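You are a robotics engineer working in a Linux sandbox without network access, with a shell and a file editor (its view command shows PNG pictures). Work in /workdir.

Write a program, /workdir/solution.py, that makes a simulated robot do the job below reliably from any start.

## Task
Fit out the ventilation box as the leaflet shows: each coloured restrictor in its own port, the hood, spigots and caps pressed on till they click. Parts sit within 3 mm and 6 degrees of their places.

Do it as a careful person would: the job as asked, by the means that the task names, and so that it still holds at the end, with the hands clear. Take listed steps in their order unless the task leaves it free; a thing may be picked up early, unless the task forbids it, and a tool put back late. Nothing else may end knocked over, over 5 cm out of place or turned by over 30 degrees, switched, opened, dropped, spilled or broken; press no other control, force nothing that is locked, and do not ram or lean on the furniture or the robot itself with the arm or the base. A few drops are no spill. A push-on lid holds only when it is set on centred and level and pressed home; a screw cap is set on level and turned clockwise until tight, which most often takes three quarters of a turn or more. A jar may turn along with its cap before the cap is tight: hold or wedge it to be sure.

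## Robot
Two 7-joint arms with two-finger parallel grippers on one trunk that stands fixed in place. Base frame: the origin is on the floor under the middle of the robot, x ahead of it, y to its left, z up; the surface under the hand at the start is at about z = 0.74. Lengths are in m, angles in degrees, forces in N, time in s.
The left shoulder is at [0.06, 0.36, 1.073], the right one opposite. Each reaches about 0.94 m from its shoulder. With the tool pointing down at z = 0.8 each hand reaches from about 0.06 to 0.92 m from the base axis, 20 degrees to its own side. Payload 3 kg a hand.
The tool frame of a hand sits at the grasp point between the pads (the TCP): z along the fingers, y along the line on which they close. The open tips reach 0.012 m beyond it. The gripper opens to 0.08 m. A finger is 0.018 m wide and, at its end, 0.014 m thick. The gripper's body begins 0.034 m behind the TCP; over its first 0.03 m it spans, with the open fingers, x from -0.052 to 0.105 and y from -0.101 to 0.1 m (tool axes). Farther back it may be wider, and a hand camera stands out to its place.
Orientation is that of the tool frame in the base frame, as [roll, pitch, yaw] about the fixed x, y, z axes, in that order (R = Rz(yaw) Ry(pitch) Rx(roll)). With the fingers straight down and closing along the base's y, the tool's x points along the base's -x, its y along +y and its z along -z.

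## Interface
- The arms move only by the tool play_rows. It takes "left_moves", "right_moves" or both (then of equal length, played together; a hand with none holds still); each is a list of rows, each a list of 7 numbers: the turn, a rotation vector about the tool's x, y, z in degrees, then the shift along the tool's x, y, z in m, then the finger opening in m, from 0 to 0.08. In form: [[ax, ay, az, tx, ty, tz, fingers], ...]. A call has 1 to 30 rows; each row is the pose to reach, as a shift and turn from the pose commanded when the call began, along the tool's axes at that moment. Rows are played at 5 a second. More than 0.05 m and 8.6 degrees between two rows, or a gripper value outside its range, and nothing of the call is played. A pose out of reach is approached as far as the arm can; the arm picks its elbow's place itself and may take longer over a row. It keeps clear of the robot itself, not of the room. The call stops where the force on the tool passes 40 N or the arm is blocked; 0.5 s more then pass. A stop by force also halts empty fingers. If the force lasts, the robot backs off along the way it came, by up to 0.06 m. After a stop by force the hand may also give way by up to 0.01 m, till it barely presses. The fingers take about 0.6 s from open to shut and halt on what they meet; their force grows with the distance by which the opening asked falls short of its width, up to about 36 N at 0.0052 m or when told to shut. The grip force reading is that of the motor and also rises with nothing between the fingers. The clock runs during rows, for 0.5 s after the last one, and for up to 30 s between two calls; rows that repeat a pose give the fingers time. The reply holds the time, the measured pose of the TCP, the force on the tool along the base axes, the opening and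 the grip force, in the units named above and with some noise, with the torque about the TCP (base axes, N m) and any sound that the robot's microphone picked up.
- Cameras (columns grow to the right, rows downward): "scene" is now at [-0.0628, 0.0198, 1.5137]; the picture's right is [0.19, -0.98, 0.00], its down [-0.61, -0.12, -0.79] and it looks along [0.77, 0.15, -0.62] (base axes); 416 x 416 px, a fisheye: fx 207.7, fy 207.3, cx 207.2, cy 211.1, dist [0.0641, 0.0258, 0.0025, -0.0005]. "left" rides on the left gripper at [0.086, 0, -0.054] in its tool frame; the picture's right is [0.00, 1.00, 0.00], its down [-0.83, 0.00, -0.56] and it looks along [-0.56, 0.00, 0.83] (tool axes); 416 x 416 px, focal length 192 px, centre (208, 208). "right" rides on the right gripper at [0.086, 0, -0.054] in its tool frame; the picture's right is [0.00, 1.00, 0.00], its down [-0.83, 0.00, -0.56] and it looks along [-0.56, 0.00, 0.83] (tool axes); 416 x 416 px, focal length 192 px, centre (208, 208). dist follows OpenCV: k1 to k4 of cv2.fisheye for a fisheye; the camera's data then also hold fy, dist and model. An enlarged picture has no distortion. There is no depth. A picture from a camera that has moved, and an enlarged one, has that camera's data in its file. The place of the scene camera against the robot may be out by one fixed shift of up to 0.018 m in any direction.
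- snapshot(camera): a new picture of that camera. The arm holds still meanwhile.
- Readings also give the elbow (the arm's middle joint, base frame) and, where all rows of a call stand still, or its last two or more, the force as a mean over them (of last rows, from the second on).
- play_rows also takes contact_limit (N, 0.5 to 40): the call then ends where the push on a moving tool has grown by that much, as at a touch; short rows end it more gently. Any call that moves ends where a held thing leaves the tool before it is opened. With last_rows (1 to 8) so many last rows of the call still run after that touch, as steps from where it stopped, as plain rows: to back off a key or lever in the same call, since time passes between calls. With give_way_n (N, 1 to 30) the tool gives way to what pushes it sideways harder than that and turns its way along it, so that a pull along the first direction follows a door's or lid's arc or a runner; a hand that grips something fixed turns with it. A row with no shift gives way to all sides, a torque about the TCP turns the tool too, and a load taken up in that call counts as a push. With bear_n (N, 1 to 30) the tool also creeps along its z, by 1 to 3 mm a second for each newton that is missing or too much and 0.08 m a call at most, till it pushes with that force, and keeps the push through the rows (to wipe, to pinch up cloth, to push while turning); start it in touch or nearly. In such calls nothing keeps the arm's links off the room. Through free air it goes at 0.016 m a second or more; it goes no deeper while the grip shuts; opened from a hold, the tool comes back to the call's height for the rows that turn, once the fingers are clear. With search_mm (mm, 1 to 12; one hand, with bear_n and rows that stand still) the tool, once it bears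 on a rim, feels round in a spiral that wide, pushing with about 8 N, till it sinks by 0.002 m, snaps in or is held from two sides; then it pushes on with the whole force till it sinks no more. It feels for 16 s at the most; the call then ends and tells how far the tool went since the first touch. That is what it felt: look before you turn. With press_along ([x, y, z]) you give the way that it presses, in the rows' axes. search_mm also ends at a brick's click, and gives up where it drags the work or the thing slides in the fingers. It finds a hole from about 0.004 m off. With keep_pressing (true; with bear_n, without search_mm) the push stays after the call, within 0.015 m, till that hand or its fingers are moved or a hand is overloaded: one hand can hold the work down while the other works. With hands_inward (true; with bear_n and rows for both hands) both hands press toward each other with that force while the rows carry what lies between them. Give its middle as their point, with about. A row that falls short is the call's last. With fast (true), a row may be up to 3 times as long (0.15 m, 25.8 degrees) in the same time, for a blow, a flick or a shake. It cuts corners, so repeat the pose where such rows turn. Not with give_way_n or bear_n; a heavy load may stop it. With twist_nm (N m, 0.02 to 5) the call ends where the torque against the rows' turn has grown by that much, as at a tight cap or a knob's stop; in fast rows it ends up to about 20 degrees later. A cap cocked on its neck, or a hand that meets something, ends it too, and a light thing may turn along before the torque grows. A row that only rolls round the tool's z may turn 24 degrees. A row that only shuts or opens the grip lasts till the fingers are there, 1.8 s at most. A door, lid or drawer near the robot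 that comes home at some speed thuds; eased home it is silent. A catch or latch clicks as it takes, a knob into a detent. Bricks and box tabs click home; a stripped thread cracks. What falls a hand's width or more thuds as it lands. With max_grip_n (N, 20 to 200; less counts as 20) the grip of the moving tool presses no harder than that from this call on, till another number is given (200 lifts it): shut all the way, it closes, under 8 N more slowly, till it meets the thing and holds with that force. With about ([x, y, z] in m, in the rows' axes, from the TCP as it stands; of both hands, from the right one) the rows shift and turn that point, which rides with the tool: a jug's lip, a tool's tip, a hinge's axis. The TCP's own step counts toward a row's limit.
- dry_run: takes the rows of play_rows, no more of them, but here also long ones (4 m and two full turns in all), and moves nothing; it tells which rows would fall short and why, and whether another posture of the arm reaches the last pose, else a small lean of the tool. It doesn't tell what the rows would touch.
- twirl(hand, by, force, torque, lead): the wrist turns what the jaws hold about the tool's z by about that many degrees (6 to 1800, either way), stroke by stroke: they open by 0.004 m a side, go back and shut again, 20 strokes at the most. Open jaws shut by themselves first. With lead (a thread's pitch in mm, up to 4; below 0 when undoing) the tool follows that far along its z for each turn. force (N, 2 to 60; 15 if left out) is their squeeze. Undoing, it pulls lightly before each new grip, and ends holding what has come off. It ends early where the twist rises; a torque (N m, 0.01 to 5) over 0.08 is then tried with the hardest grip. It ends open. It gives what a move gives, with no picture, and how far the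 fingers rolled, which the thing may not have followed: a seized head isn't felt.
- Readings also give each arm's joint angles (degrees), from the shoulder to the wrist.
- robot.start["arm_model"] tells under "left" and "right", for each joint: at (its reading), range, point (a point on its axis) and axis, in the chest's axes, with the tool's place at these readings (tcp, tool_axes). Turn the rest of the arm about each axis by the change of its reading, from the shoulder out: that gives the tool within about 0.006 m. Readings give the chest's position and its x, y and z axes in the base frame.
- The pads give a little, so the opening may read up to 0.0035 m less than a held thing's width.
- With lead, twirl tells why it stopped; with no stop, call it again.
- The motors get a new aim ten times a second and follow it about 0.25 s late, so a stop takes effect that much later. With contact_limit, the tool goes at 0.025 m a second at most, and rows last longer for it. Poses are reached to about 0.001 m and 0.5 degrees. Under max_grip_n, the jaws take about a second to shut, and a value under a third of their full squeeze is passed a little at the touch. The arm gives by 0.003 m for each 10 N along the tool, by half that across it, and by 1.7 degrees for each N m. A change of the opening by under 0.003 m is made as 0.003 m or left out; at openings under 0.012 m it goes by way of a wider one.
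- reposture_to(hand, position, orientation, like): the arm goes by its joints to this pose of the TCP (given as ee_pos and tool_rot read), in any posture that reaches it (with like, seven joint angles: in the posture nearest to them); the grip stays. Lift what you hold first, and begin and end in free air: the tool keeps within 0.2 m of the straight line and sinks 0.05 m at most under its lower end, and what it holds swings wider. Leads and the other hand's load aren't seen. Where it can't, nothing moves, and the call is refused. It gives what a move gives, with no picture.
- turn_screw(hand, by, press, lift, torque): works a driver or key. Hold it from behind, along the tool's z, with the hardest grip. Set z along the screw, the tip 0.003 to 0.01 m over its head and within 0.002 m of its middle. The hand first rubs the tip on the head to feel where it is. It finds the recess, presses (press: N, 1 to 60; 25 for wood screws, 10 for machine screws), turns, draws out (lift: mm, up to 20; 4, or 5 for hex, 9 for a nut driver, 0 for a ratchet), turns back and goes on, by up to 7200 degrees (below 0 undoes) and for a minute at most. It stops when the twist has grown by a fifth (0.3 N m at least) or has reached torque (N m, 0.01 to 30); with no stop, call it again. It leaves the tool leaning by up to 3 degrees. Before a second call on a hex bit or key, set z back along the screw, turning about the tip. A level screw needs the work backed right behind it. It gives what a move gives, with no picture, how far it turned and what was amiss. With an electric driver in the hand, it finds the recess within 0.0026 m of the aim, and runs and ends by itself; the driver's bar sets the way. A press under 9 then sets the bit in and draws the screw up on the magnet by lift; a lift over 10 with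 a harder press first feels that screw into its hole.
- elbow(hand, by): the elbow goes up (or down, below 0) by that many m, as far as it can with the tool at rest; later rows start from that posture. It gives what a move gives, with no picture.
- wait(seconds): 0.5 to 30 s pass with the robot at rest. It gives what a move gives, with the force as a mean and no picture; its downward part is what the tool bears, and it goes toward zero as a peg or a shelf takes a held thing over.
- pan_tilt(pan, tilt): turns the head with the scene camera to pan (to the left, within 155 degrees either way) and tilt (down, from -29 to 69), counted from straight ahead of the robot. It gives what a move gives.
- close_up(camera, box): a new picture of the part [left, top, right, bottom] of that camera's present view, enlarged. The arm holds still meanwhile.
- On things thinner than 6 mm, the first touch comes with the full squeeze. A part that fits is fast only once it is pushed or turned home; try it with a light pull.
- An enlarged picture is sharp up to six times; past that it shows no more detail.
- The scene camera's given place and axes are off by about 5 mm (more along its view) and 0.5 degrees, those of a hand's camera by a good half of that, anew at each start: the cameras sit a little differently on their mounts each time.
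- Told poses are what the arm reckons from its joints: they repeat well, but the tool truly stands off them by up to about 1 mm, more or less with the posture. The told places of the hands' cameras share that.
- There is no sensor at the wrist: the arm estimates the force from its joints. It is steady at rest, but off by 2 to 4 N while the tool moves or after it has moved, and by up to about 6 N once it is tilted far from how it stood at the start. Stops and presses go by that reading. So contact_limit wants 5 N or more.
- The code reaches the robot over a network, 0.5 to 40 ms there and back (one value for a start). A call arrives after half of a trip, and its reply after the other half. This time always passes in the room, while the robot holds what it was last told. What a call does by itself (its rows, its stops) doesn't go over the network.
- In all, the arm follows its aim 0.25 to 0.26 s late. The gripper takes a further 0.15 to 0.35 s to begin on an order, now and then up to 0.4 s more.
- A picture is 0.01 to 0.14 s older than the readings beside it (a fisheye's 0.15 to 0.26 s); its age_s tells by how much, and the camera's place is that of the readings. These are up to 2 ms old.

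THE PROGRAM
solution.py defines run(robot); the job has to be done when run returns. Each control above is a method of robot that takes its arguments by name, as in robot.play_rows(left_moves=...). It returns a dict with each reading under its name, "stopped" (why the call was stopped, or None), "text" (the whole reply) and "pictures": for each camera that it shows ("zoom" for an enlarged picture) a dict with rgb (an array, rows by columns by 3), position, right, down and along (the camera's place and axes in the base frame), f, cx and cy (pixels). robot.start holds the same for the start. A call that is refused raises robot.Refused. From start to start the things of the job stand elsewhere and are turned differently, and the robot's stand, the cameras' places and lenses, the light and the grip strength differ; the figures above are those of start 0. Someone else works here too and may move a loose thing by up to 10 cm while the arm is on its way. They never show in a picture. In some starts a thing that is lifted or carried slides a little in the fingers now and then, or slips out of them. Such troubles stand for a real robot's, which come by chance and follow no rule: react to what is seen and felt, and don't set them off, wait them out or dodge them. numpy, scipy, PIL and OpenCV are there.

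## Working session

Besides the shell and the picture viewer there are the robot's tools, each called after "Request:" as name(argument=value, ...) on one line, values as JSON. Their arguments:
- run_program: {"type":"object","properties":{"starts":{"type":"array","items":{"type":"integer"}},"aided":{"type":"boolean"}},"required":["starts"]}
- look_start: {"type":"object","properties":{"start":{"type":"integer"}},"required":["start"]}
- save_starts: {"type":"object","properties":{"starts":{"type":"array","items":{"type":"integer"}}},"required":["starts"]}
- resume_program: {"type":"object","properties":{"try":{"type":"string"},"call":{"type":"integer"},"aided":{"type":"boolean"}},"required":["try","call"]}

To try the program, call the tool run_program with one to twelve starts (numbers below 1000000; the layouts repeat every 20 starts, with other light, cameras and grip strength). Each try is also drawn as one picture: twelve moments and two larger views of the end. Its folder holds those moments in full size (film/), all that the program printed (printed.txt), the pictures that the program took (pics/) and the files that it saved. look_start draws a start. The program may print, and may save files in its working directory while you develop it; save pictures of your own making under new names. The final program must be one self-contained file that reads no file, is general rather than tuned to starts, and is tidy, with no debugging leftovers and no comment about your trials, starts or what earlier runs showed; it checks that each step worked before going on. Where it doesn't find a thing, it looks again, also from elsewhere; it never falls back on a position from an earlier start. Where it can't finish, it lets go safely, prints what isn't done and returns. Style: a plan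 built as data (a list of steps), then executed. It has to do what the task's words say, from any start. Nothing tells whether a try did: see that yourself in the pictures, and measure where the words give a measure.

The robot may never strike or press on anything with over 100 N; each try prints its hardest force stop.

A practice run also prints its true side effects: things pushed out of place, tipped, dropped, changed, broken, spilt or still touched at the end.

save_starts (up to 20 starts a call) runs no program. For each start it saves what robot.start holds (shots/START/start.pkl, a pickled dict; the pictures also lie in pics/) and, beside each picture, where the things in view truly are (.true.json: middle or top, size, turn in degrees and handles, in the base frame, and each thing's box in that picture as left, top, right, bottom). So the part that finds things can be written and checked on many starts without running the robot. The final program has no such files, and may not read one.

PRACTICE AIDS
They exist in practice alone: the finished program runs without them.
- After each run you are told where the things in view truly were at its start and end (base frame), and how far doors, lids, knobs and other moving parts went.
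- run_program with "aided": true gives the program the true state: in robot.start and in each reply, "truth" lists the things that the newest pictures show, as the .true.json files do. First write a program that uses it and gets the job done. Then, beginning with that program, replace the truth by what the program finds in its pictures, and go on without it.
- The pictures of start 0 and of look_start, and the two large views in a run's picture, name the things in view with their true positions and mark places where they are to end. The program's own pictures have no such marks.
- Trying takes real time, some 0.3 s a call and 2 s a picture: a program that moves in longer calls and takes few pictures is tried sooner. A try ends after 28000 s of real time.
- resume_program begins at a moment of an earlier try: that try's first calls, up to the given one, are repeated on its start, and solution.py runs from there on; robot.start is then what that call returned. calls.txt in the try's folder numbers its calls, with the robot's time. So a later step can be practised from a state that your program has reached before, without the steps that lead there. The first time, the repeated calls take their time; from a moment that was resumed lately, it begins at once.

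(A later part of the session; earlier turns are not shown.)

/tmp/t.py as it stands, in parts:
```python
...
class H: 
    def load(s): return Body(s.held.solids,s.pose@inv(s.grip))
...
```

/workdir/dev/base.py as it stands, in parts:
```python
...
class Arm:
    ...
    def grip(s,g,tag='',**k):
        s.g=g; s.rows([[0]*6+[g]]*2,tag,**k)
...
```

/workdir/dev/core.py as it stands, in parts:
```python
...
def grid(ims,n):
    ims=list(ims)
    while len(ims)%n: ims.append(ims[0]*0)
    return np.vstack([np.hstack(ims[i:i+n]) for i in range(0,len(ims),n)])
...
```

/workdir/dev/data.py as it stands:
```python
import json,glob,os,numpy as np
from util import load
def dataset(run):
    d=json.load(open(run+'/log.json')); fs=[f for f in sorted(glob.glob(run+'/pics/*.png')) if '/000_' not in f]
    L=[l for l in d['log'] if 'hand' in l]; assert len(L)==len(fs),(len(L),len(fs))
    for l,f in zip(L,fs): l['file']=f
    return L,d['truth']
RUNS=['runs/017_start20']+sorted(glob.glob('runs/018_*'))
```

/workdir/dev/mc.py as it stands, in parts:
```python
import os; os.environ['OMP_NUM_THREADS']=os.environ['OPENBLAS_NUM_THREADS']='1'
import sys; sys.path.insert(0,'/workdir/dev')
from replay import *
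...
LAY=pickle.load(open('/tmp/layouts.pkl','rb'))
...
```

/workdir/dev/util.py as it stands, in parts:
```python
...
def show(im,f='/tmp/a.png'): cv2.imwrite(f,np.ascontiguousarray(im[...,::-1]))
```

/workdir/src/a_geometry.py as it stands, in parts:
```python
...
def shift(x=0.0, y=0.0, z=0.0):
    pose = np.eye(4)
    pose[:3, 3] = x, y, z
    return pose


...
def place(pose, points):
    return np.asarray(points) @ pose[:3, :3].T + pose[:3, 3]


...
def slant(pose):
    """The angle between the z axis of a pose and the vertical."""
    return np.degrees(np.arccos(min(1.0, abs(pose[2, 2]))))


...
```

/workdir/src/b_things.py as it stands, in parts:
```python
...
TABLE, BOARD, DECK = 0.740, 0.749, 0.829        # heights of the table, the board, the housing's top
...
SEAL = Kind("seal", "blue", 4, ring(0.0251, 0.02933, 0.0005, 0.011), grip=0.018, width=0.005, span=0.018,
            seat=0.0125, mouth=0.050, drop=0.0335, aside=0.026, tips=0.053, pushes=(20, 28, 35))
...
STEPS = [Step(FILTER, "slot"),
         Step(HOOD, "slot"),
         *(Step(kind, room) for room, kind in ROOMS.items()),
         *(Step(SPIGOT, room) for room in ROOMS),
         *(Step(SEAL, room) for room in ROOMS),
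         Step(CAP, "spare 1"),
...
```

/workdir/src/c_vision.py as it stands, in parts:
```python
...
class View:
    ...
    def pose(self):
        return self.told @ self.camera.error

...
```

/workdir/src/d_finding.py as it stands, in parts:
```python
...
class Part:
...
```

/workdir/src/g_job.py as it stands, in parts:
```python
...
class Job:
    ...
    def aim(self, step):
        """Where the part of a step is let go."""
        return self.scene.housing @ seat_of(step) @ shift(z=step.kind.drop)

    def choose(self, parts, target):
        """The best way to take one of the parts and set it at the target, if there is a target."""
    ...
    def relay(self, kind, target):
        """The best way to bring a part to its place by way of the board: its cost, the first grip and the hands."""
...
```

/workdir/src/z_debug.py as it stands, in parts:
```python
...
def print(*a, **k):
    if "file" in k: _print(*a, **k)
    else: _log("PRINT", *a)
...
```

Request:
run_program(starts=[203,215,211,202,212,216,218,207,208,200,205,214])

```text
start 203: the program ran to its end; ended at 672 s after 495 calls; force stops 0; side effects: none; picture: runs/035_start203/film.png
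truly, at the start (base frame, m): air distribution housing middle [0.782, 0.245, 0.793], turned -175.0 degrees; pleated filter middle [0.651, 0.378, 0.785], turned -89.0 degrees; green flow restrictor middle [0.495, 0.257, 0.76], turned -84.0 degrees; yellow flow restrictor middle [0.473, 0.105, 0.76], turned -168.0 degrees; red flow restrictor middle [0.665, 0.511, 0.76], turned 17.0 degrees; yellow flow restrictor middle [0.476, 0.177, 0.76], turned -106.0 degrees; blue duct seal middle [0.503, 0.012, 0.754], turned -82.0 degrees; blue duct seal middle [0.579, -0.333, 0.752], turned 108.0 degrees; blue duct seal middle [0.686, 0.024, 0.754], turned 173.0 degrees; blue duct seal middle [0.735, -0.299, 0.754], turned -71.0 degrees; orange filter hood middle [0.554, 0.449, 0.759], turned 120.0 degrees; black duct spigot middle [0.499, -0.11, 0.774], turned -124.0 degrees; black duct spigot middle [0.524, -0.195, 0.774], turned -89.0 degrees; black duct spigot middle [0.476, -0.284, 0.774], turned -6.0 degrees; black duct spigot middle [0.666, -0.093, 0.774], turned -92.0 degrees; white blanking cap middle [0.512, 0.354, 0.757], turned -89.0 degrees
truly, at the end (base frame, m): air distribution housing middle [0.746, 0.255, 0.793], turned -174.0 degrees; blue duct seal middle [0.616, 0.197, 0.848], turned -56.0 degrees; blue duct seal middle [0.786, 0.214, 0.848], turned -171.0 degrees; blue duct seal middle [0.692, 0.294, 0.848], turned -96.0 degrees; orange filter hood middle [0.853, 0.265, 0.84], turned -174.0 degrees; black duct spigot middle [0.616, 0.198, 0.854], turned -94.0 degrees; black duct spigot middle [0.692, 0.294, 0.854], turned -40.0 degrees; black duct spigot middle [0.777, 0.302, 0.854], turned 80.0 degrees; black duct spigot middle [0.786, 0.214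, 0.854], turned -70.0 degrees; white blanking cap middle [0.701, 0.206, 0.837], turned -51.0 degrees; white blanking cap middle [0.608, 0.285, 0.837], turned -70.0 degrees
seal at lounge: the seal slipped out of the fingers
The ventilation box is fitted out.

start 215: the program ran to its end; ended at 676 s after 488 calls; force stops 0; side effects: none; picture: runs/035_start215/film.png
truly, at the start (base frame, m): air distribution housing middle [0.713, 0.252, 0.793], turned 3.0 degrees; pleated filter middle [0.593, 0.388, 0.785], turned -92.0 degrees; green flow restrictor middle [0.417, -0.043, 0.76], turned -27.0 degrees; yellow flow restrictor middle [0.656, 0.046, 0.76], turned -122.0 degrees; red flow restrictor middle [0.408, 0.212, 0.76], turned -175.0 degrees; yellow flow restrictor middle [0.403, 0.12, 0.76], turned 171.0 degrees; blue duct seal middle [0.611, -0.155, 0.754], turned -95.0 degrees; blue duct seal middle [0.524, -0.284, 0.754], turned 70.0 degrees; blue duct seal middle [0.548, 0.094, 0.754], turned -3.0 degrees; blue duct seal middle [0.623, -0.312, 0.754], turned -39.0 degrees; orange filter hood middle [0.669, 0.441, 0.759], turned 73.0 degrees; black duct spigot middle [0.534, -0.093, 0.774], turned 178.0 degrees; black duct spigot middle [0.433, -0.177, 0.774], turned -92.0 degrees; black duct spigot middle [0.399, -0.309, 0.773], turned 29.0 degrees; black duct spigot middle [0.55, -0.018, 0.774], turned -2.0 degrees; white blanking cap middle [0.525, 0.55, 0.757], turned 132.0 degrees
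truly, at the end (base frame, m): air distribution housing middle [0.701, 0.257, 0.793], turned 2.0 degrees; yellow flow restrictor middle [0.834, 0.304, 0.84], turned -178.0 degrees; blue duct seal middle [0.835, 0.306, 0.848], turned -45.0 degrees; blue duct seal middle [0.752, 0.215, 0.848], turned 95.0 degrees; blue duct seal middle [0.668, 0.212, 0.848], turned -50.0 degrees; orange filter hood middle [0.594, 0.254, 0.84], turned 1.0 degrees; black duct spigot middle [0.835, 0.305, 0.854], turned -143.0 degrees; black duct spigot middle [0.753, 0.215, 0.854], turned -44.0 degrees; black duct spigot middle [0.668, 0.212, 0.854], turned -45.0 degrees; black duct spigot middle [0.665, 0.3, 0.854], turned 26.0 degrees; white blanking cap middle [0.838, 0.217, 0.837], turned -49.0 degrees; white blanking cap middle [0.75, 0.303, 0.837], turned 9.0 degrees
The ventilation box is fitted out.

start 211: the program ran to its end; ended at 594 s after 434 calls; force stops 0; side effects: none; picture: runs/035_start211/film.png
truly, at the start (base frame, m): air distribution housing middle [0.656, 0.209, 0.793], turned -5.0 degrees; pleated filter middle [0.589, 0.363, 0.785], turned -93.0 degrees; green flow restrictor middle [0.497, 0.453, 0.76], turned 83.0 degrees; yellow flow restrictor middle [0.408, 0.008, 0.76], turned 14.0 degrees; red flow restrictor middle [0.437, 0.251, 0.76], turned -93.0 degrees; yellow flow restrictor middle [0.436, 0.071, 0.76], turned -159.0 degrees; blue duct seal middle [0.508, -0.204, 0.754], turned -93.0 degrees; blue duct seal middle [0.504, -0.289, 0.754], turned -93.0 degrees; blue duct seal middle [0.625, -0.185, 0.754], turned -81.0 degrees; blue duct seal middle [0.581, -0.279, 0.754], turned -90.0 degrees; orange filter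 hood middle [0.654, 0.513, 0.759], turned 72.0 degrees; black duct spigot middle [0.388, -0.074, 0.774], turned -119.0 degrees; black duct spigot middle [0.418, -0.199, 0.774], turned -93.0 degrees; black duct spigot middle [0.385, -0.339, 0.771], turned 138.0 degrees; black duct spigot middle [0.486, -0.113, 0.774], turned 132.0 degrees; white blanking cap middle [0.422, 0.353, 0.757], turned -160.0 degrees
truly, at the end (base frame, m): air distribution housing middle [0.655, 0.209, 0.793], turned -5.0 degrees; yellow flow restrictor middle [0.7, 0.16, 0.84], turned -4.0 degrees; blue duct seal middle [0.794, 0.242, 0.848], turned -47.0 degrees; blue duct seal middle [0.702, 0.161, 0.848], turned -58.0 degrees; orange filter hood middle [0.549, 0.219, 0.84], turned -5.0 degrees; black duct spigot middle [0.794, 0.24, 0.854], turned -73.0 degrees; black duct spigot middle [0.701, 0.161, 0.854], turned -51.0 degrees; black duct spigot middle [0.616, 0.169, 0.854], turned 170.0 degrees; black duct spigot middle [0.625, 0.256, 0.854], turned -163.0 degrees; white blanking cap middle [0.709, 0.248, 0.837], turned -88.0 degrees; white blanking cap middle [0.786, 0.153, 0.837], turned -174.0 degrees
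The ventilation box is fitted out.

start 202: the program ran to its end; ended at 640 s after 464 calls; force stops 0; side effects: none; picture: runs/035_start202/film.png
truly, at the start (base frame, m): air distribution housing middle [0.612, 0.183, 0.793], turned -90.0 degrees; pleated filter middle [0.605, 0.432, 0.785], turned -90.0 degrees; green flow restrictor middle [0.455, 0.177, 0.76], turned -10.0 degrees; yellow flow restrictor middle [0.658, -0.027, 0.76], turned 92.0 degrees; red flow restrictor middle [0.435, 0.288, 0.76], turned -73.0 degrees; yellow flow restrictor middle [0.415, 0.104, 0.76], turned 89.0 degrees; blue duct seal middle [0.542, -0.17, 0.754], turned 94.0 degrees; blue duct seal middle [0.55, -0.256, 0.754], turned 11.0 degrees; blue duct seal middle [0.634, -0.118, 0.754], turned 179.0 degrees; blue duct seal middle [0.642, -0.266, 0.754], turned 69.0 degrees; orange filter hood middle [0.601, 0.527, 0.759], turned 77.0 degrees; black duct spigot middle [0.42, -0.001, 0.774], turned -23.0 degrees; black duct spigot middle [0.468, -0.138, 0.774], turned -90.0 degrees; black duct spigot middle [0.459, -0.21, 0.774], turned 89.0 degrees; black duct spigot middle [0.558, -0.053, 0.774], turned -90.0 degrees; white blanking cap middle [0.47, 0.364, 0.757], turned 95.0 degrees
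truly, at the end (base frame, m): air distribution housing middle [0.612, 0.182, 0.793], turned -90.0 degrees; blue duct seal middle [0.569, 0.132, 0.848], turned 92.0 degrees; blue duct seal middle [0.656, 0.049, 0.848], turned -169.0 degrees; orange filter hood middle [0.611, 0.289, 0.84], turned 90.0 degrees; black duct spigot middle [0.655, 0.218, 0.854], turned 8.0 degrees; black duct spigot middle [0.656, 0.048, 0.854], turned -81.0 degrees; black duct spigot middle [0.568, 0.132, 0.854], turned 116.0 degrees; black duct spigot middle [0.567, 0.217, 0.854], turned -44.0 degrees; white blanking cap middle [0.568, 0.047, 0.837], turned 46.0 degrees; white blanking cap middle [0.656, 0.133, 0.837], turned 57.0 degrees
yellow restrictor at bed 1: the fingers did not close on the yellow restrictor
yellow restrictor at bed 1: the yellow restrictor is not where it was
The ventilation box is fitted out.

start 212: the program ran to its end; ended at 589 s after 433 calls; force stops 0; side effects: none; picture: runs/035_start212/film.png
truly, at the start (base frame, m): air distribution housing middle [0.487, 0.039, 0.793], turned -88.0 degrees; pleated filter middle [0.472, 0.289, 0.785], turned -88.0 degrees; green flow restrictor middle [0.28, 0.106, 0.76], turned 175.0 degrees; yellow flow restrictor middle [0.545, -0.197, 0.76], turned -30.0 degrees; red flow restrictor middle [0.327, 0.274, 0.76], turned 152.0 degrees; yellow flow restrictor middle [0.321, 0.015, 0.76], turned -21.0 degrees; blue duct seal middle [0.445, -0.283, 0.754], turned -88.0 degrees; blue duct seal middle [0.448, -0.367, 0.754], turned -88.0 degrees; blue duct seal middle [0.535, -0.279, 0.754], turned -88.0 degrees; blue duct seal middle [0.538, -0.364, 0.754], turned -88.0 degrees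; orange filter hood middle [0.38, 0.454, 0.759], turned -26.0 degrees; black duct spigot middle [0.356, -0.14, 0.774], turned 1.0 degrees; black duct spigot middle [0.355, -0.286, 0.774], turned -88.0 degrees; black duct spigot middle [0.365, -0.389, 0.774], turned 19.0 degrees; black duct spigot middle [0.442, -0.198, 0.774], turned -88.0 degrees; white blanking cap middle [0.482, 0.403, 0.757], turned -158.0 degrees
truly, at the end (base frame, m): air distribution housing middle [0.487, 0.039, 0.793], turned -88.0 degrees; yellow flow restrictor middle [0.446, -0.012, 0.84], turned -86.0 degrees; yellow flow restrictor middle [0.537, -0.095, 0.84], turned -89.0 degrees; blue duct seal middle [0.441, 0.073, 0.848], turned -39.0 degrees; blue duct seal middle [0.537, -0.093, 0.848], turned -68.0 degrees; blue duct seal middle [0.445, -0.012, 0.848], turned 4.0 degrees; orange filter hood middle [0.483, 0.146, 0.84], turned -88.0 degrees; black duct spigot middle [0.442, 0.073, 0.854], turned 16.0 degrees; black duct spigot middle [0.537, -0.094, 0.854], turned -73.0 degrees; black duct spigot middle [0.53, 0.076, 0.854], turned 68.0 degrees; black duct spigot middle [0.445, -0.012, 0.854], turned -72.0 degrees; white blanking cap middle [0.533, -0.009, 0.837], turned -178.0 degrees; white blanking cap middle [0.449, -0.097, 0.837], turned -134.0 degrees
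The ventilation box is fitted out.

start 216: the program ran to its end; ended at 504 s after 366 calls; force stops 0; side effects: none; picture: runs/035_start216/film.png
truly, at the start (base frame, m): air distribution housing middle [0.584, 0.15, 0.793], turned -92.0 degrees; pleated filter middle [0.586, 0.4, 0.785], turned -92.0 degrees; green flow restrictor middle [0.413, 0.229, 0.76], turned -7.0 degrees; yellow flow restrictor middle [0.597, -0.082, 0.76], turned -17.0 degrees; red flow restrictor middle [0.438, 0.284, 0.76], turned -92.0 degrees; yellow flow restrictor middle [0.414, 0.117, 0.76], turned -42.0 degrees; blue duct seal middle [0.435, -0.166, 0.754], turned 44.0 degrees; blue duct seal middle [0.518, -0.253, 0.754], turned -92.0 degrees; blue duct seal middle [0.61, -0.17, 0.754], turned -92.0 degrees; blue duct seal middle [0.625, -0.254, 0.754], turned -44.0 degrees; orange filter hood middle [0.63, 0.535, 0.759], turned -158.0 degrees; black duct spigot middle [0.432, -0.081, 0.774], turned -92.0 degrees; black duct spigot middle [0.402, 0.011, 0.774], turned 110.0 degrees; black duct spigot middle [0.428, -0.25, 0.774], turned -92.0 degrees; black duct spigot middle [0.516, -0.076, 0.774], turned -20.0 degrees; white blanking cap middle [0.401, 0.41, 0.757], turned -162.0 degrees
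truly, at the end (base frame, m): air distribution housing middle [0.584, 0.15, 0.793], turned -92.0 degrees; green flow restrictor middle [0.629, 0.184, 0.84], turned -91.0 degrees; yellow flow restrictor middle [0.538, 0.102, 0.84], turned -91.0 degrees; red flow restrictor middle [0.541, 0.186, 0.84], turned -92.0 degrees; yellow flow restrictor middle [0.624, 0.014, 0.84], turned -91.0 degrees; blue duct seal middle [0.539, 0.101, 0.848], turned 61.0 degrees; blue duct seal middle [0.623, 0.014, 0.848], turned -68.0 degrees; blue duct seal middle [0.762, 0.171, 0.754], turned -126.0 degrees; blue duct seal middle [0.628, 0.185, 0.848], turned 51.0 degrees; orange filter hood middle [0.587, 0.257, 0.84], turned -92.0 degrees; black duct spigot middle [0.539, 0.102, 0.854], turned -82.0 degrees; black duct spigot middle [0.629, 0.184, 0.854], turned 126.0 degrees; black duct spigot middle [0.624, 0.014, 0.854], turned -78.0 degrees; black duct spigot middle [0.541, 0.187, 0.854], turned 32.0 degrees; white blanking cap middle [0.401, 0.41, 0.757], turned -162.0 degrees; white blanking cap middle [0.433, 0.546, 0.757], turned 102.0 degrees
seal at lounge: the seal slipped out of the fingers
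seal at study: no seal can be brought to its place
seal at study: no seal can be brought to its place
seal at study: no seal can be brought to its place
seal at study: no seal can be brought to its place
seal at study: no seal can be brought to its place
seal at study: no seal can be brought to its place
seal at study: no seal can be brought to its place
seal at study: no seal can be brought to its place
seal at study: no seal can be brought to its place
seal at study: no seal can be brought to its place
seal at study: no seal can be brought to its place
seal at study: no seal can be brought to its place
Not done: seal at study, cap at spare 1, cap at spare 2

start 218: the program ran to its end; ended at 671 s after 484 calls; force stops 0; side effects: none; picture: runs/035_start218/film.png
truly, at the start (base frame, m): air distribution housing middle [0.588, 0.095, 0.793], turned -92.0 degrees; pleated filter middle [0.591, 0.345, 0.785], turned -92.0 degrees; green flow restrictor middle [0.394, 0.18, 0.76], turned 54.0 degrees; yellow flow restrictor middle [0.642, -0.134, 0.76], turned 172.0 degrees; red flow restrictor middle [0.451, 0.255, 0.76], turned 73.0 degrees; yellow flow restrictor middle [0.436, 0.026, 0.76], turned 31.0 degrees; blue duct seal middle [0.524, -0.223, 0.754], turned -92.0 degrees; blue duct seal middle [0.516, -0.335, 0.754], turned 21.0 degrees; blue duct seal middle [0.601, -0.214, 0.754], turned -11.0 degrees; blue duct seal middle [0.633, -0.311, 0.754], turned -63.0 degrees; orange filter hood middle [0.619, 0.495, 0.759], turned -169.0 degrees; black duct spigot middle [0.438, -0.079, 0.774], turned 17.0 degrees; black duct spigot middle [0.414, -0.216, 0.774], turned 53.0 degrees; black duct spigot middle [0.38, -0.323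, 0.774], turned -143.0 degrees; black duct spigot middle [0.526, -0.138, 0.774], turned -92.0 degrees; white blanking cap middle [0.451, 0.33, 0.757], turned -92.0 degrees
truly, at the end (base frame, m): air distribution housing middle [0.588, 0.095, 0.793], turned -92.0 degrees; yellow flow restrictor middle [0.542, 0.047, 0.84], turned -92.0 degrees; blue duct seal middle [0.627, -0.042, 0.848], turned -78.0 degrees; blue duct seal middle [0.543, 0.047, 0.848], turned 57.0 degrees; orange filter hood middle [0.592, 0.202, 0.84], turned -92.0 degrees; black duct spigot middle [0.628, -0.041, 0.854], turned -15.0 degrees; black duct spigot middle [0.634, 0.129, 0.854], turned 69.0 degrees; black duct spigot middle [0.546, 0.132, 0.854], turned 7.0 degrees; black duct spigot middle [0.543, 0.047, 0.854], turned -82.0 degrees; white blanking cap middle [0.631, 0.044, 0.837], turned -110.0 degrees; white blanking cap middle [0.54, -0.038, 0.837], turned 115.0 degrees
yellow restrictor at bed 2: the yellow restrictor cannot be taken as planned
The ventilation box is fitted out.

start 207: the program ran to its end; ended at 678 s after 504 calls; force stops 0; side effects: none; picture: runs/035_start207/film.png
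truly, at the start (base frame, m): air distribution housing middle [0.498, 0.13, 0.793], turned -90.0 degrees; pleated filter middle [0.492, 0.38, 0.785], turned -90.0 degrees; green flow restrictor middle [0.338, 0.186, 0.76], turned -36.0 degrees; yellow flow restrictor middle [0.334, 0.046, 0.76], turned 104.0 degrees; red flow restrictor middle [0.348, 0.259, 0.76], turned -90.0 degrees; yellow flow restrictor middle [0.348, 0.109, 0.76], turned -90.0 degrees; blue duct seal middle [0.445, -0.191, 0.754], turned -90.0 degrees; blue duct seal middle [0.453, -0.313, 0.754], turned 119.0 degrees; blue duct seal middle [0.553, -0.133, 0.754], turned 38.0 degrees; blue duct seal middle [0.541, -0.301, 0.754], turned -177.0 degrees; orange filter hood middle [0.342, 0.413, 0.759], turned 26.0 degrees; black duct spigot middle [0.318, -0.039, 0.774], turned 167.0 degrees; black duct spigot middle [0.351, -0.162, 0.774], turned 56.0 degrees; black duct spigot middle [0.302, -0.308, 0.772], turned -151.0 degrees; black duct spigot middle [0.445, -0.106, 0.774], turned -90.0 degrees; white blanking cap middle [0.432, 0.548, 0.756], turned -105.0 degrees
truly, at the end (base frame, m): air distribution housing middle [0.498, 0.13, 0.793], turned -90.0 degrees; yellow flow restrictor middle [0.455, 0.08, 0.84], turned -90.0 degrees; blue duct seal middle [0.542, 0.165, 0.848], turned -49.0 degrees; blue duct seal middle [0.454, 0.164, 0.848], turned -71.0 degrees; blue duct seal middle [0.543, -0.005, 0.848], turned 51.0 degrees; blue duct seal middle [0.455, 0.079, 0.848], turned -57.0 degrees; orange filter hood middle [0.498, 0.237, 0.84], turned 90.0 degrees; black duct spigot middle [0.455, 0.079, 0.854], turned 174.0 degrees; black duct spigot middle [0.542, 0.165, 0.854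], turned 71.0 degrees; black duct spigot middle [0.454, 0.164, 0.854], turned -27.0 degrees; black duct spigot middle [0.543, -0.005, 0.854], turned -94.0 degrees; white blanking cap middle [0.543, 0.08, 0.837], turned -87.0 degrees; white blanking cap middle [0.455, -0.006, 0.837], turned -56.0 degrees
spigot at bed 1: the spigot slipped out of the fingers
The ventilation box is fitted out.

start 208: the program ran to its end; ended at 603 s after 444 calls; force stops 0; side effects: none; picture: runs/035_start208/film.png
truly, at the start (base frame, m): air distribution housing middle [0.516, 0.086, 0.793], turned -89.0 degrees; pleated filter middle [0.506, 0.336, 0.785], turned -89.0 degrees; green flow restrictor middle [0.324, 0.392, 0.76], turned 55.0 degrees; yellow flow restrictor middle [0.345, -0.076, 0.76], turned -159.0 degrees; red flow restrictor middle [0.346, 0.067, 0.76], turned 23.0 degrees; yellow flow restrictor middle [0.37, 0.005, 0.76], turned -96.0 degrees; blue duct seal middle [0.466, -0.235, 0.754], turned -89.0 degrees; blue duct seal middle [0.479, -0.374, 0.752], turned -59.0 degrees; blue duct seal middle [0.584, -0.136, 0.754], turned 170.0 degrees; blue duct seal middle [0.578, -0.231, 0.754], turned -122.0 degrees; orange filter hood middle [0.589, 0.435, 0.759], turned -41.0 degrees; black duct spigot middle [0.375, -0.151, 0.774], turned -89.0 degrees; black duct spigot middle [0.376, -0.236, 0.774], turned -89.0 degrees; black duct spigot middle [0.329, -0.377, 0.77], turned 27.0 degrees; black duct spigot middle [0.494, -0.144, 0.774], turned 11.0 degrees; white blanking cap middle [0.316, 0.292, 0.757], turned 99.0 degrees
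truly, at the end (base frame, m): air distribution housing middle [0.516, 0.086, 0.793], turned -89.0 degrees; yellow flow restrictor middle [0.563, -0.048, 0.84], turned -89.0 degrees; yellow flow restrictor middle [0.474, 0.036, 0.84], turned -89.0 degrees; blue duct seal middle [0.472, 0.036, 0.848], turned -62.0 degrees; blue duct seal middle [0.562, -0.049, 0.848], turned -20.0 degrees; blue duct seal middle [0.472, 0.121, 0.848], turned -156.0 degrees; orange filter hood middle [0.514, 0.193, 0.84], turned -89.0 degrees; black duct spigot middle [0.559, 0.122, 0.854], turned -76.0 degrees; black duct spigot middle [0.562, -0.048, 0.854], turned -74.0 degrees; black duct spigot middle [0.471, 0.12, 0.854], turned 89.0 degrees; black duct spigot middle [0.473, 0.035, 0.854], turned 30.0 degrees; white blanking cap middle [0.474, -0.05, 0.837], turned -3.0 degrees; white blanking cap middle [0.561, 0.037, 0.837], turned -91.0 degrees
spigot at study: the spigot is not where it was
The ventilation box is fitted out.

start 200: the program ran to its end; ended at 636 s after 468 calls; force stops 0; side effects: none; picture: runs/035_start200/film.png
truly, at the start (base frame, m): air distribution housing middle [0.712, 0.119, 0.793], turned -91.0 degrees; pleated filter middle [0.71, 0.369, 0.785], turned -91.0 degrees; green flow restrictor middle [0.559, 0.193, 0.76], turned 100.0 degrees; yellow flow restrictor middle [0.512, 0.032, 0.76], turned 12.0 degrees; red flow restrictor middle [0.583, 0.022, 0.76], turned -1.0 degrees; yellow flow restrictor middle [0.561, 0.101, 0.76], turned -91.0 degrees; blue duct seal middle [0.653, -0.2, 0.754], turned -91.0 degrees; blue duct seal middle [0.652, -0.285, 0.754], turned -91.0 degrees; blue duct seal middle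 [0.743, -0.201, 0.754], turned -91.0 degrees; blue duct seal middle [0.746, -0.297, 0.754], turned -101.0 degrees; orange filter hood middle [0.734, 0.501, 0.759], turned -121.0 degrees; black duct spigot middle [0.55, -0.059, 0.774], turned 158.0 degrees; black duct spigot middle [0.563, -0.199, 0.774], turned -91.0 degrees; black duct spigot middle [0.505, -0.312, 0.772], turned 130.0 degrees; black duct spigot middle [0.772, -0.109, 0.774], turned -63.0 degrees; white blanking cap middle [0.556, 0.337, 0.757], turned -100.0 degrees
truly, at the end (base frame, m): air distribution housing middle [0.712, 0.119, 0.793], turned -91.0 degrees; yellow flow restrictor middle [0.667, 0.071, 0.84], turned -92.0 degrees; blue duct seal middle [0.754, -0.017, 0.848], turned -37.0 degrees; blue duct seal middle [0.666, 0.07, 0.848], turned -74.0 degrees; orange filter hood middle [0.713, 0.226, 0.84], turned -91.0 degrees; black duct spigot middle [0.756, 0.154, 0.854], turned -178.0 degrees; black duct spigot middle [0.667, 0.07, 0.854], turned -70.0 degrees; black duct spigot middle [0.754, -0.016, 0.854], turned 149.0 degrees; black duct spigot middle [0.668, 0.155, 0.854], turned -83.0 degrees; white blanking cap middle [0.755, 0.069, 0.837], turned -127.0 degrees; white blanking cap middle [0.666, -0.015, 0.837], turned -160.0 degrees
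yellow restrictor at bed 2: the fingers did not close on the yellow restrictor
yellow restrictor at bed 2: the yellow restrictor is not where it was
The ventilation box is fitted out.

start 205: the program ran to its end; ended at 627 s after 459 calls; force stops 0; side effects: none; picture: runs/035_start205/film.png
truly, at the start (base frame, m): air distribution housing middle [0.722, 0.08, 0.793], turned -91.0 degrees; pleated filter middle [0.721, 0.33, 0.785], turned -91.0 degrees; green flow restrictor middle [0.573, 0.138, 0.76], turned -91.0 degrees; yellow flow restrictor middle [0.52, 0.123, 0.76], turned 89.0 degrees; red flow restrictor middle [0.553, 0.231, 0.76], turned 1.0 degrees; yellow flow restrictor middle [0.541, 0.067, 0.76], turned 3.0 degrees; blue duct seal middle [0.662, -0.263, 0.754], turned -68.0 degrees; blue duct seal middle [0.654, -0.37, 0.753], turned 179.0 degrees; blue duct seal middle [0.749, -0.161, 0.754], turned 10.0 degrees; blue duct seal middle [0.748, -0.364, 0.754], turned -51.0 degrees; orange filter hood middle [0.707, 0.398, 0.759], turned 75.0 degrees; black duct spigot middle [0.539, -0.096, 0.774], turned 1.0 degrees; black duct spigot middle [0.527, -0.211, 0.774], turned -88.0 degrees; black duct spigot middle [0.527, -0.334, 0.774], turned 33.0 degrees; black duct spigot middle [0.664, -0.154, 0.774], turned -91.0 degrees; white blanking cap middle [0.539, 0.305, 0.757], turned 172.0 degrees
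truly, at the end (base frame, m): air distribution housing middle [0.722, 0.08, 0.793], turned -91.0 degrees; blue duct seal middle [0.677, 0.031, 0.848], turned 19.0 degrees; blue duct seal middle [0.764, -0.055, 0.848], turned -2.0 degrees; orange filter hood middle [0.724, 0.187, 0.84], turned 89.0 degrees; black duct spigot middle [0.767, 0.115, 0.854], turned 25.0 degrees; black duct spigot middle [0.678, 0.031, 0.854], turned -76.0 degrees; black duct spigot middle [0.764, -0.055, 0.854], turned 47.0 degrees; black duct spigot middle [0.679, 0.116, 0.854], turned -107.0 degrees; white blanking cap middle [0.766, 0.03, 0.837], turned 164.0 degrees; white blanking cap middle [0.676, -0.054, 0.837], turned 155.0 degrees
seal at study: the fingers did not close on the seal
seal at study: the seal is not where it was
The ventilation box is fitted out.

start 214: the program ran to its end; ended at 623 s after 442 calls; force stops 0; side effects: none; picture: runs/035_start214/film.png
truly, at the start (base frame, m): air distribution housing middle [0.678, -0.025, 0.793], turned -88.0 degrees; pleated filter middle [0.666, 0.225, 0.785], turned -88.0 degrees; green flow restrictor middle [0.527, 0.026, 0.76], turned -88.0 degrees; yellow flow restrictor middle [0.541, -0.173, 0.76], turned -90.0 degrees; red flow restrictor middle [0.618, 0.371, 0.76], turned -78.0 degrees; yellow flow restrictor middle [0.489, -0.07, 0.76], turned -95.0 degrees; blue duct seal middle [0.632, -0.346, 0.754], turned -88.0 degrees; blue duct seal middle [0.635, -0.431, 0.754], turned -88.0 degrees; blue duct seal middle [0.722, -0.343, 0.754], turned -88.0 degrees; blue duct seal middle [0.749, -0.453, 0.754], turned -111.0 degrees; orange filter hood middle [0.616, 0.272, 0.759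], turned -92.0 degrees; black duct spigot middle [0.54, -0.264, 0.774], turned -88.0 degrees; black duct spigot middle [0.542, -0.349, 0.774], turned -88.0 degrees; black duct spigot middle [0.545, -0.434, 0.774], turned -88.0 degrees; black duct spigot middle [0.683, -0.265, 0.774], turned 161.0 degrees; white blanking cap middle [0.502, 0.198, 0.757], turned 179.0 degrees
truly, at the end (base frame, m): air distribution housing middle [0.678, -0.025, 0.793], turned -88.0 degrees; green flow restrictor middle [0.722, 0.012, 0.84], turned -88.0 degrees; yellow flow restrictor middle [0.636, -0.076, 0.84], turned -88.0 degrees; red flow restrictor middle [0.634, 0.009, 0.84], turned -89.0 degrees; yellow flow restrictor middle [0.727, -0.158, 0.84], turned -88.0 degrees; blue duct seal middle [0.723, 0.012, 0.848], turned -73.0 degrees; blue duct seal middle [0.722, 0.012, 0.87], turned -61.0 degrees; blue duct seal middle [0.721, 0.013, 0.859], turned -65.0 degrees; blue duct seal middle [0.722, 0.011, 0.881], turned -72.0 degrees; orange filter hood middle [0.675, 0.082, 0.84], turned -88.0 degrees; black duct spigot middle [0.721, 0.012, 0.854], turned -72.0 degrees; black duct spigot middle [0.726, -0.158, 0.854], turned -73.0 degrees; black duct spigot middle [0.636, -0.076, 0.854], turned -53.0 degrees; black duct spigot middle [0.633, 0.009, 0.854], turned -155.0 degrees; white blanking cap middle [0.502, 0.198, 0.757], turned 179.0 degrees; white blanking cap middle [0.734, 0.372, 0.757], turned 175.0 degrees
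seal at lounge: the seal does not sit in its place
seal at lounge: the right hand fell short
seal at lounge: the seal does not sit in its place
seal at lounge: the seal does not sit in its place
seal at lounge: no seal can be brought to its place
seal at lounge: no seal can be brought to its place
seal at lounge: no seal can be brought to its place
seal at lounge: no seal can be brought to its place
seal at lounge: no seal can be brought to its place
seal at lounge: no seal can be brought to its place
seal at lounge: no seal can be brought to its place
seal at lounge: no seal can be brought to its place
Not done: seal at lounge, seal at bed 1, seal at bed 2, seal at study, cap at spare 1, cap at spare 2
```

```bash
cd /workdir && cmp solution.py dev/final_v1.py && echo same; for r in 214 216; do echo == $r; ls runs/035_start$r; ls runs/035_start$r/pics/*.png | xargs -n1 basename | tail -60 | tr '\n' ' '; echo; done
```

```text
same
== 214
calls.txt
film
film.png
pics
printed.txt
solution.py
112_zoom.png 115_zoom.png 119_zoom.png 122_zoom.png 131_right.png 134_right.png 135_zoom.png 140_zoom.png 143_zoom.png 146_zoom.png 149_zoom.png 163_right.png 165_right.png 166_zoom.png 171_zoom.png 174_zoom.png 178_zoom.png 181_zoom.png 190_left.png 192_left.png 193_zoom.png 198_zoom.png 202_zoom.png 206_zoom.png 215_right.png 217_right.png 218_zoom.png 231_zoom.png 240_right.png 242_right.png 243_zoom.png 259_zoom.png 269_right.png 271_right.png 272_zoom.png 285_zoom.png 293_right.png 295_right.png 296_zoom.png 313_zoom.png 322_right.png 324_right.png 325_zoom.png 334_zoom.png 357_zoom.png 361_zoom.png 369_right.png 372_right.png 373_zoom.png 378_zoom.png 396_zoom.png 404_right.png 406_right.png 407_zoom.png 417_zoom.png 443_zoom.png 451_right.png 453_right.png 454_zoom.png 459_zoom.png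 
== 216
calls.txt
film
film.png
pics
printed.txt
solution.py
099_zoom.png 106_zoom.png 109_zoom.png 111_zoom.png 115_zoom.png 124_left.png 126_left.png 127_zoom.png 134_zoom.png 137_zoom.png 141_zoom.png 144_zoom.png 156_right.png 158_right.png 159_zoom.png 165_zoom.png 168_zoom.png 173_zoom.png 176_zoom.png 185_left.png 187_left.png 188_zoom.png 198_zoom.png 201_zoom.png 204_zoom.png 213_left.png 215_left.png 216_zoom.png 227_left.png 229_left.png 230_zoom.png 244_zoom.png 253_right.png 255_right.png 256_zoom.png 269_zoom.png 277_right.png 280_right.png 281_zoom.png 297_zoom.png 306_right.png 308_right.png 309_zoom.png 322_zoom.png 334_left.png 338_zoom.png 347_right.png 349_right.png 350_zoom.png 356_zoom.png 361_zoom.png 369_right.png 371_right.png 372_zoom.png 378_zoom.png 383_zoom.png 391_right.png 393_right.png 394_zoom.png 402_zoom.png 
```

View /workdir/runs/035_start216/film.png

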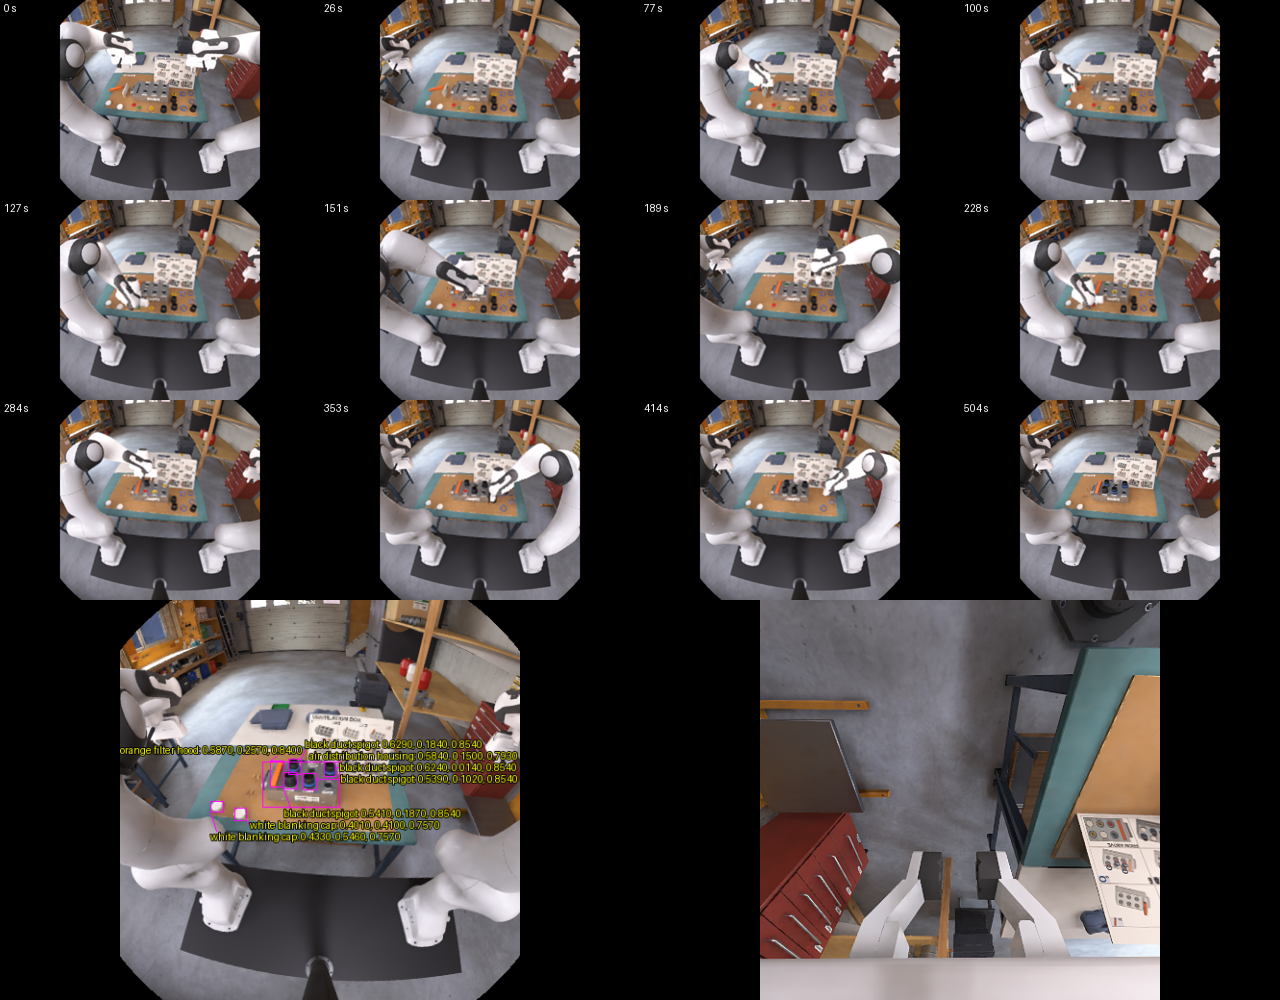

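```bash
cd /workdir && cat > /tmp/m.py <<'E'
import sys; sys.path.insert(0,'/workdir/dev')
from core import *
ims=[]
for a in sys.argv[2:]:
    r,n=a.split(':'); f=glob.glob('/workdir/runs/%s*/pics/%03d_*.png'%(r,int(n)))[0]
    im=cv2.resize(load(f)['rgb'],(416,416)); cv2.putText(im,n,(3,15),0,.5,(255,255,0)); ims.append(im)
s=float(os.environ.get('SC',.75)); show(cv2.resize(grid(ims,int(sys.argv[1])),None,fx=s,fy=s,interpolation=cv2.INTER_AREA))
E
R=035_start214; python /tmp/m.py 4 $R:313 $R:324 $R:325 $R:334 $R:357 $R:361 $R:372 $R:378; awk '{printf "%s:%s:%s ", $1,$2,substr($4,1,4)}' runs/$R/calls.txt | tr ' ' '\n' | sed -n '285,345p' | tr '\n' ' '
cat > /tmp/p.py <<'E'
import sys; sys.path.insert(0,'/workdir/dev')
from mc import *
J=Job(Rb); S=J.scene; S.board=LAY[16]['board']; S.housing=LAY[16]['housing']; S.done=STEPS[:13]
p=Part(SEAL,shift(.762,.171,BOARD)); S.loose=[p]
print(place(inv(S.board),p.pose[:3,3]), place(inv(S.housing),p.pose[:3,3]))
for t in (J.aim(STEPS[13]),None):
    c=J.choose([p],t); print(c.cost, None if c.grip is None else (c.hand.side,slant(c.grip),c.grip[:3,3]))
print(J.relay(SEAL,J.aim(STEPS[13]))[0])
E
python /tmp/p.py
```

```text
285:395.5:play 286:398.2:play 287:398.2:snap 288:399.5:play 289:399.5:snap 290:399.7:clos 291:400.7:play 292:401.4:play 293:402.1:play 294:402.8:play 295:403.5:play 296:404.8:play 297:406.1:play 298:407.5:play 299:407.5:clos 300:409.2:play 301:410.1:play 302:411.1:play 303:412.0:play 304:412.9:play 305:415.6:play 306:417.1:play 307:418.6:play 308:420.3:play 309:421.2:play 310:422.1:play 311:424.9:play 312:426.4:play 313:427.7:play 314:429.7:play 315:430.6:play 316:431.5:play 317:434.3:play 318:435.8:play 319:437.1:play 320:437.1:clos 321:439.3:play 322:441.9:play 323:443.0:play 324:443.0:clos 325:444.8:play 326:445.7:play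 327:447.2:play 328:448.7:play 329:450.0:play 330:451.7:play 331:454.2:play 332:454.2:snap 333:455.4:play 334:455.4:snap 335:455.7:clos 336:456.9:play 337:458.0:play 338:459.1:play 339:460.4:play 340:460.4:clos 341:462.3:play 342:463.2:play 343:464.3:play 344:465.2:play 345:466.1:play [0.12 0.04 0.  ] [-0.03  0.18 -0.08]
inf None
inf None
inf
```

View /tmp/a.png

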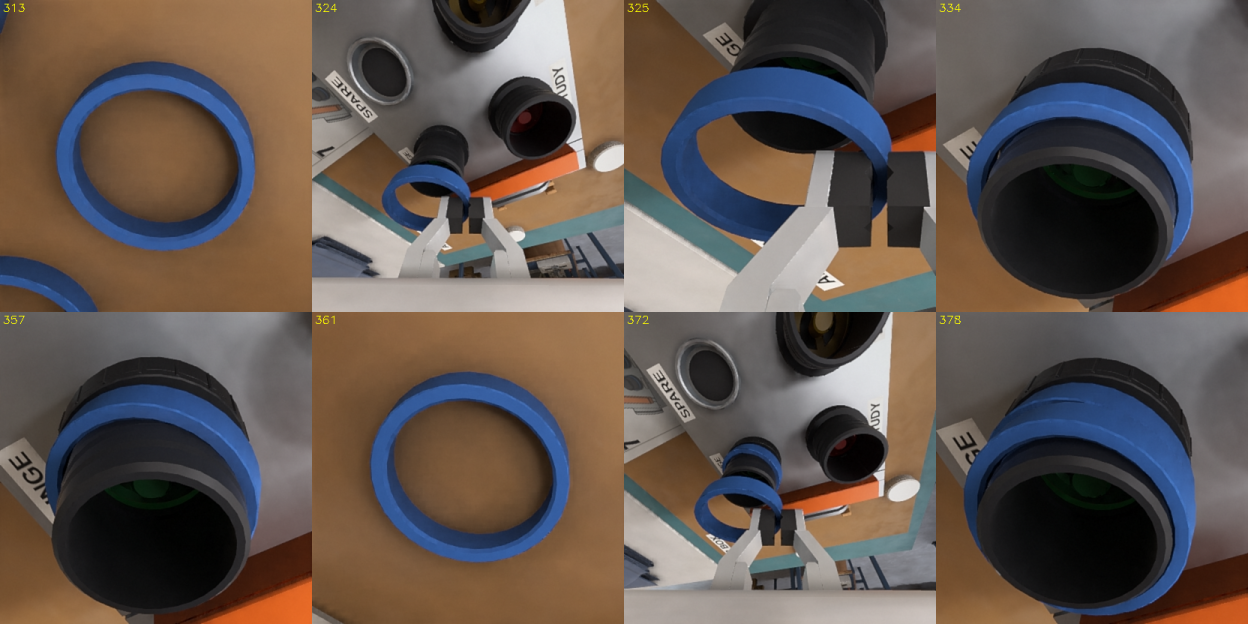

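```bash
cd /workdir && for f in runs/02[4-9]*/log.txt runs/03[01]*/log.txt; do awk -v r=$(basename $(dirname $f)) '/STEP/{k=$4" "$5" "$6; s=""} /sits/{s=$0} /feel/{fl=$0} /pushed/{ if (k ~ /^seal/) {print r,k; if(s!="")print "   ",s; print "   ",fl; print "   ",$0; s=""; p=1; next}} /sits/{if(p){print "   ",$0; s=""}; p=0}' $f; done | cut -c1-140 | head -70; grep -h "" runs/03[01]*/log.txt | awk '/STEP/{k=$4} /sits/{if(k=="seal")print $4}' | cut -d/ -f1 | sort -n | tr '\n' ' '
```

```text
024_start152 seal bed 1
     450.1   #318 sits 0.02/0.15 [-0.  -0.2  0.   0.  -0.   0.1] False vs truth [ -0.3  -1.5 -34.4] 
     460.4   #326 feel from [ 0.3 -0.3] to [0.6 0.5 3.6] F [-0.8  0.4  1.3]
     466.5   #331 pushed 1.5 lean 0
     466.5   #332 sits 0.95/0.14 [ 0.1  0.6  0.   0.2 -0.1 -1. ] True vs truth [ 0.5 -0.6 -1.3] 
024_start153 seal lounge 
     457.5   #320 sits 0.02/0.15 [ 0.   0.2  0.  -0.   0.  -0.1] False vs truth [ -0.9  -0.7 -33.5] 
     465.4   #327 feel from [ 0.1 -0. ] to [ 0.3 -0.3 35.6] F [0.2 0.1 0.9]
     481.2   #341 pushed 2.2 lean 0
     481.2   #342 sits 0.85/0.15 [ 0.8 -0.1  0.2 -0.2  0.  -0.5] True vs truth [-0.2 -0.5 -1.3] 
024_start153 seal bed 1
     505.1   #362 sits 0.02/0.15 [-0.  -0.2  0.   0.  -0.   0.1] False vs truth [ -1.3  -1.  -34.3] 
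     512.6   #368 feel from [0.  0.3] to [ 0.4  0.  35.3] F [0.5 1.9 0.6]
     522.8   #377 pushed 6.7 lean 0
024_start153 seal bed 1
     530.3   #382 feel from [0.4 0.3] to [-0.3 -0.4  3.5] F [0.  1.9 2. ]
     537.6   #388 pushed 0.6 lean 0
     537.6   #389 sits 0.94/0.15 [ 0.2  0.5  0.  -0.1 -0.2 -1.1] True vs truth [-0.6 -1.2 -1.3] 
024_start153 seal bed 2
     563.0   #413 sits 0.01/0.15 [-0.2  0.2 -0.  -0.  -0.  -0. ] False vs truth [ -0.7  -0.7 -34.7] 
     570.6   #419 feel from [0.4 0.2] to [ 0.1  0.6 35.3] F [-1.2  1.   1. ]
     576.3   #424 pushed 31.6 lean 0
024_start153 seal bed 2
     581.6   #428 feel from [ 0.2 -0.1] to [ 0.4  0.2 33.6] F [-3.1 -0.4  2.2]
     593.0   #438 pushed 1.8 lean 0
     593.0   #439 sits 0.89/0.15 [ 0.8 -0.8  0.3 -0.4  0.1 -0.7] True vs truth [-0.7 -0.7 -0.4] 
024_start157 seal bed 2
     514.6   #373 sits 0.01/0.15 [-0.1  0.3  0.  -0.  -0.  -0.1] False vs truth [  0.3   2.1 -34.4] 
     521.9   #379 feel from [-0.  -0.1] to [ 0.5  0.2 35.2] F [ 0.  -0.2 -1.2]
     533.2   #389 pushed 4.1 lean 0
024_start157 seal bed 2
     540.7   #393 feel from [ 0.1 -0.2] to [0.5 0.3 4. ] F [ 1.  -0.1  0.6]
     547.9   #399 pushed 1.7 lean 0
     547.9   #400 sits 0.95/0.14 [-0.  -0.3  0.1  0.   0.1 -0.8] True vs truth [-0.3  2.  -1.3] 
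027_start147 seal bed 1
     482.8   #342 sits 0.02/0.15 [ 0.2  0.2 -0.  -0.   0.   0. ] False vs truth [  0.2   0.2 -35.4] 
     491.2   #348 feel from [ 0.5 -0. ] to [ 0.7 -0.1  3.8] F [-2.9 -2.   8.2]
     494.2   #350 pushed 1.8 lean 0
     494.2   #351 sits 0.91/0.14 [-0.7  0.2  0.1  0.  -0.1 -1.4] True vs truth [ 0.1  1.2 -1.4] 
027_start147 seal bed 2
     520.1   #375 sits 0.01/0.15 [ 0.2 -0.1  0.   0.   0.  -0. ] False vs truth [ -0.1  -0.  -34.3] 
     529.5   #382 feel from [ 0.2 -0.5] to [0.4 0.7 3.7] F [-2.8 -2.4  9.5]
     532.3   #384 pushed 1.7 lean 0
     532.3   #385 sits 0.94/0.14 [-0.8  0.1  0.1 -0.5 -0.3 -1.5] True vs truth [ 0.2  1.  -1.2] 
027_start156 seal bed 1
     462.1   #351 sits 0.08/0.15 [ 0.2  0.1  0.  -0.   0.   0.1] False vs truth [ -0.8   1.1 -19.3] 
     471.3   #358 feel from [ 0.1 -0.5] to [-0.2  0.3  3.3] F [0.2 0.4 6.9]
     474.3   #360 pushed 1.3 lean 0
     474.3   #361 sits 0.91/0.15 [ 0.9  0.5 -0.2  0.3 -0.  -1. ] True vs truth [-1.4  1.4 -1.5] 
027_start156 seal study 
     527.4   #405 sits 0.66/0.13 [-0.9  1.5  0.3 -0.2 -0.3  0.6] False vs truth [ 1.  -0.2 -4.1] 
     536.8   #411 feel from [ 0.4 -0.2] to [ 0.  -0.   3.4] F [-3.1  0.3 11.8]
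     539.8   #413 pushed 1.4 lean 0
     539.8   #414 sits 0.93/0.14 [-1.   1.   0.1  0.5  0.2  1. ] True vs truth [-0.5  0.8 -1.4] 
030_start162 seal lounge 
     435.4   #325 sits 0.04/0.15 [-0.   0.1 -0.  -0.   0.   0. ] False vs truth  
     446.7   #335 feel from [-0.4 -0.7] to [-0.1 -0.   3.5] F [-3.7  0.3  8.4]
     449.6   #337 pushed 1.5 lean 0
     449.6   #338 sits 0.93/0.14 [ 0.7  0.8  0.3  0.3 -0.1  0.1] True vs truth  
030_start163 seal bed 1
     455.9   #345 sits 0.02/0.15 [-0.1  0.  -0.  -0.  -0.   0. ] False vs truth  
     464.2   #351 feel from [-0.4  0.1] to [ 0.6 -0.6  3.1] F [-1.8  0.2  3.6]
     467.3   #353 pushed 1.1 lean 1
     467.3   #354 sits 0.92/0.15 [-0.3  0.4  0.1 -0.1  0.4 -1.2] True vs truth  
030_start172 seal bed 2
     458.5   #336 sits 0.02/0.15 [ 0.1 -0.3  0.   0.   0.  -0. ] False vs truth  
     466.9   #342 feel from [-0.1  0.1] to [0.  0.2 3.6] F [-0.5 -4.   9.4]
     470.0   #344 pushed 1.6 lean 0
     470.0   #345 sits 0.92/0.15 [-0.4  0.3  0.  -0.1 -0.1  0.8] True vs truth  
030_start177 seal lounge 
0.01 0.02 0.02 0.03 0.03 0.03 0.04 0.72 0.79 0.79 0.80 0.81 0.83 0.83 0.83 0.83 0.84 0.85 0.86 0.86 0.88 0.88 0.89 0.89 0.90 0.90 0.90 0.90 0.91 0.91 0.91 0.92 0.92 0.92 0.92 0.92 0.92 0.93 0.93 0.93 0.93 0.93 0.93 0.93 0.93 0.93 0.93 0.93 0.93 0.93 0.93 0.93 0.93 0.93 0.94 0.94 0.94 0.94 0.94 0.94 0.94 0.94 0.94 0.95 0.95 0.95 0.95 0.95 0.95 0.95 0.95 0.95 0.95 0.95 0.95 0.95 0.95 0.95 0.96 0.96 0.96 0.96 0.96 0.96 0.96 0.96 0.96 0.97 0.97 0.97 0.97 0.97 0.97 0.97 0.98 0.98 
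```

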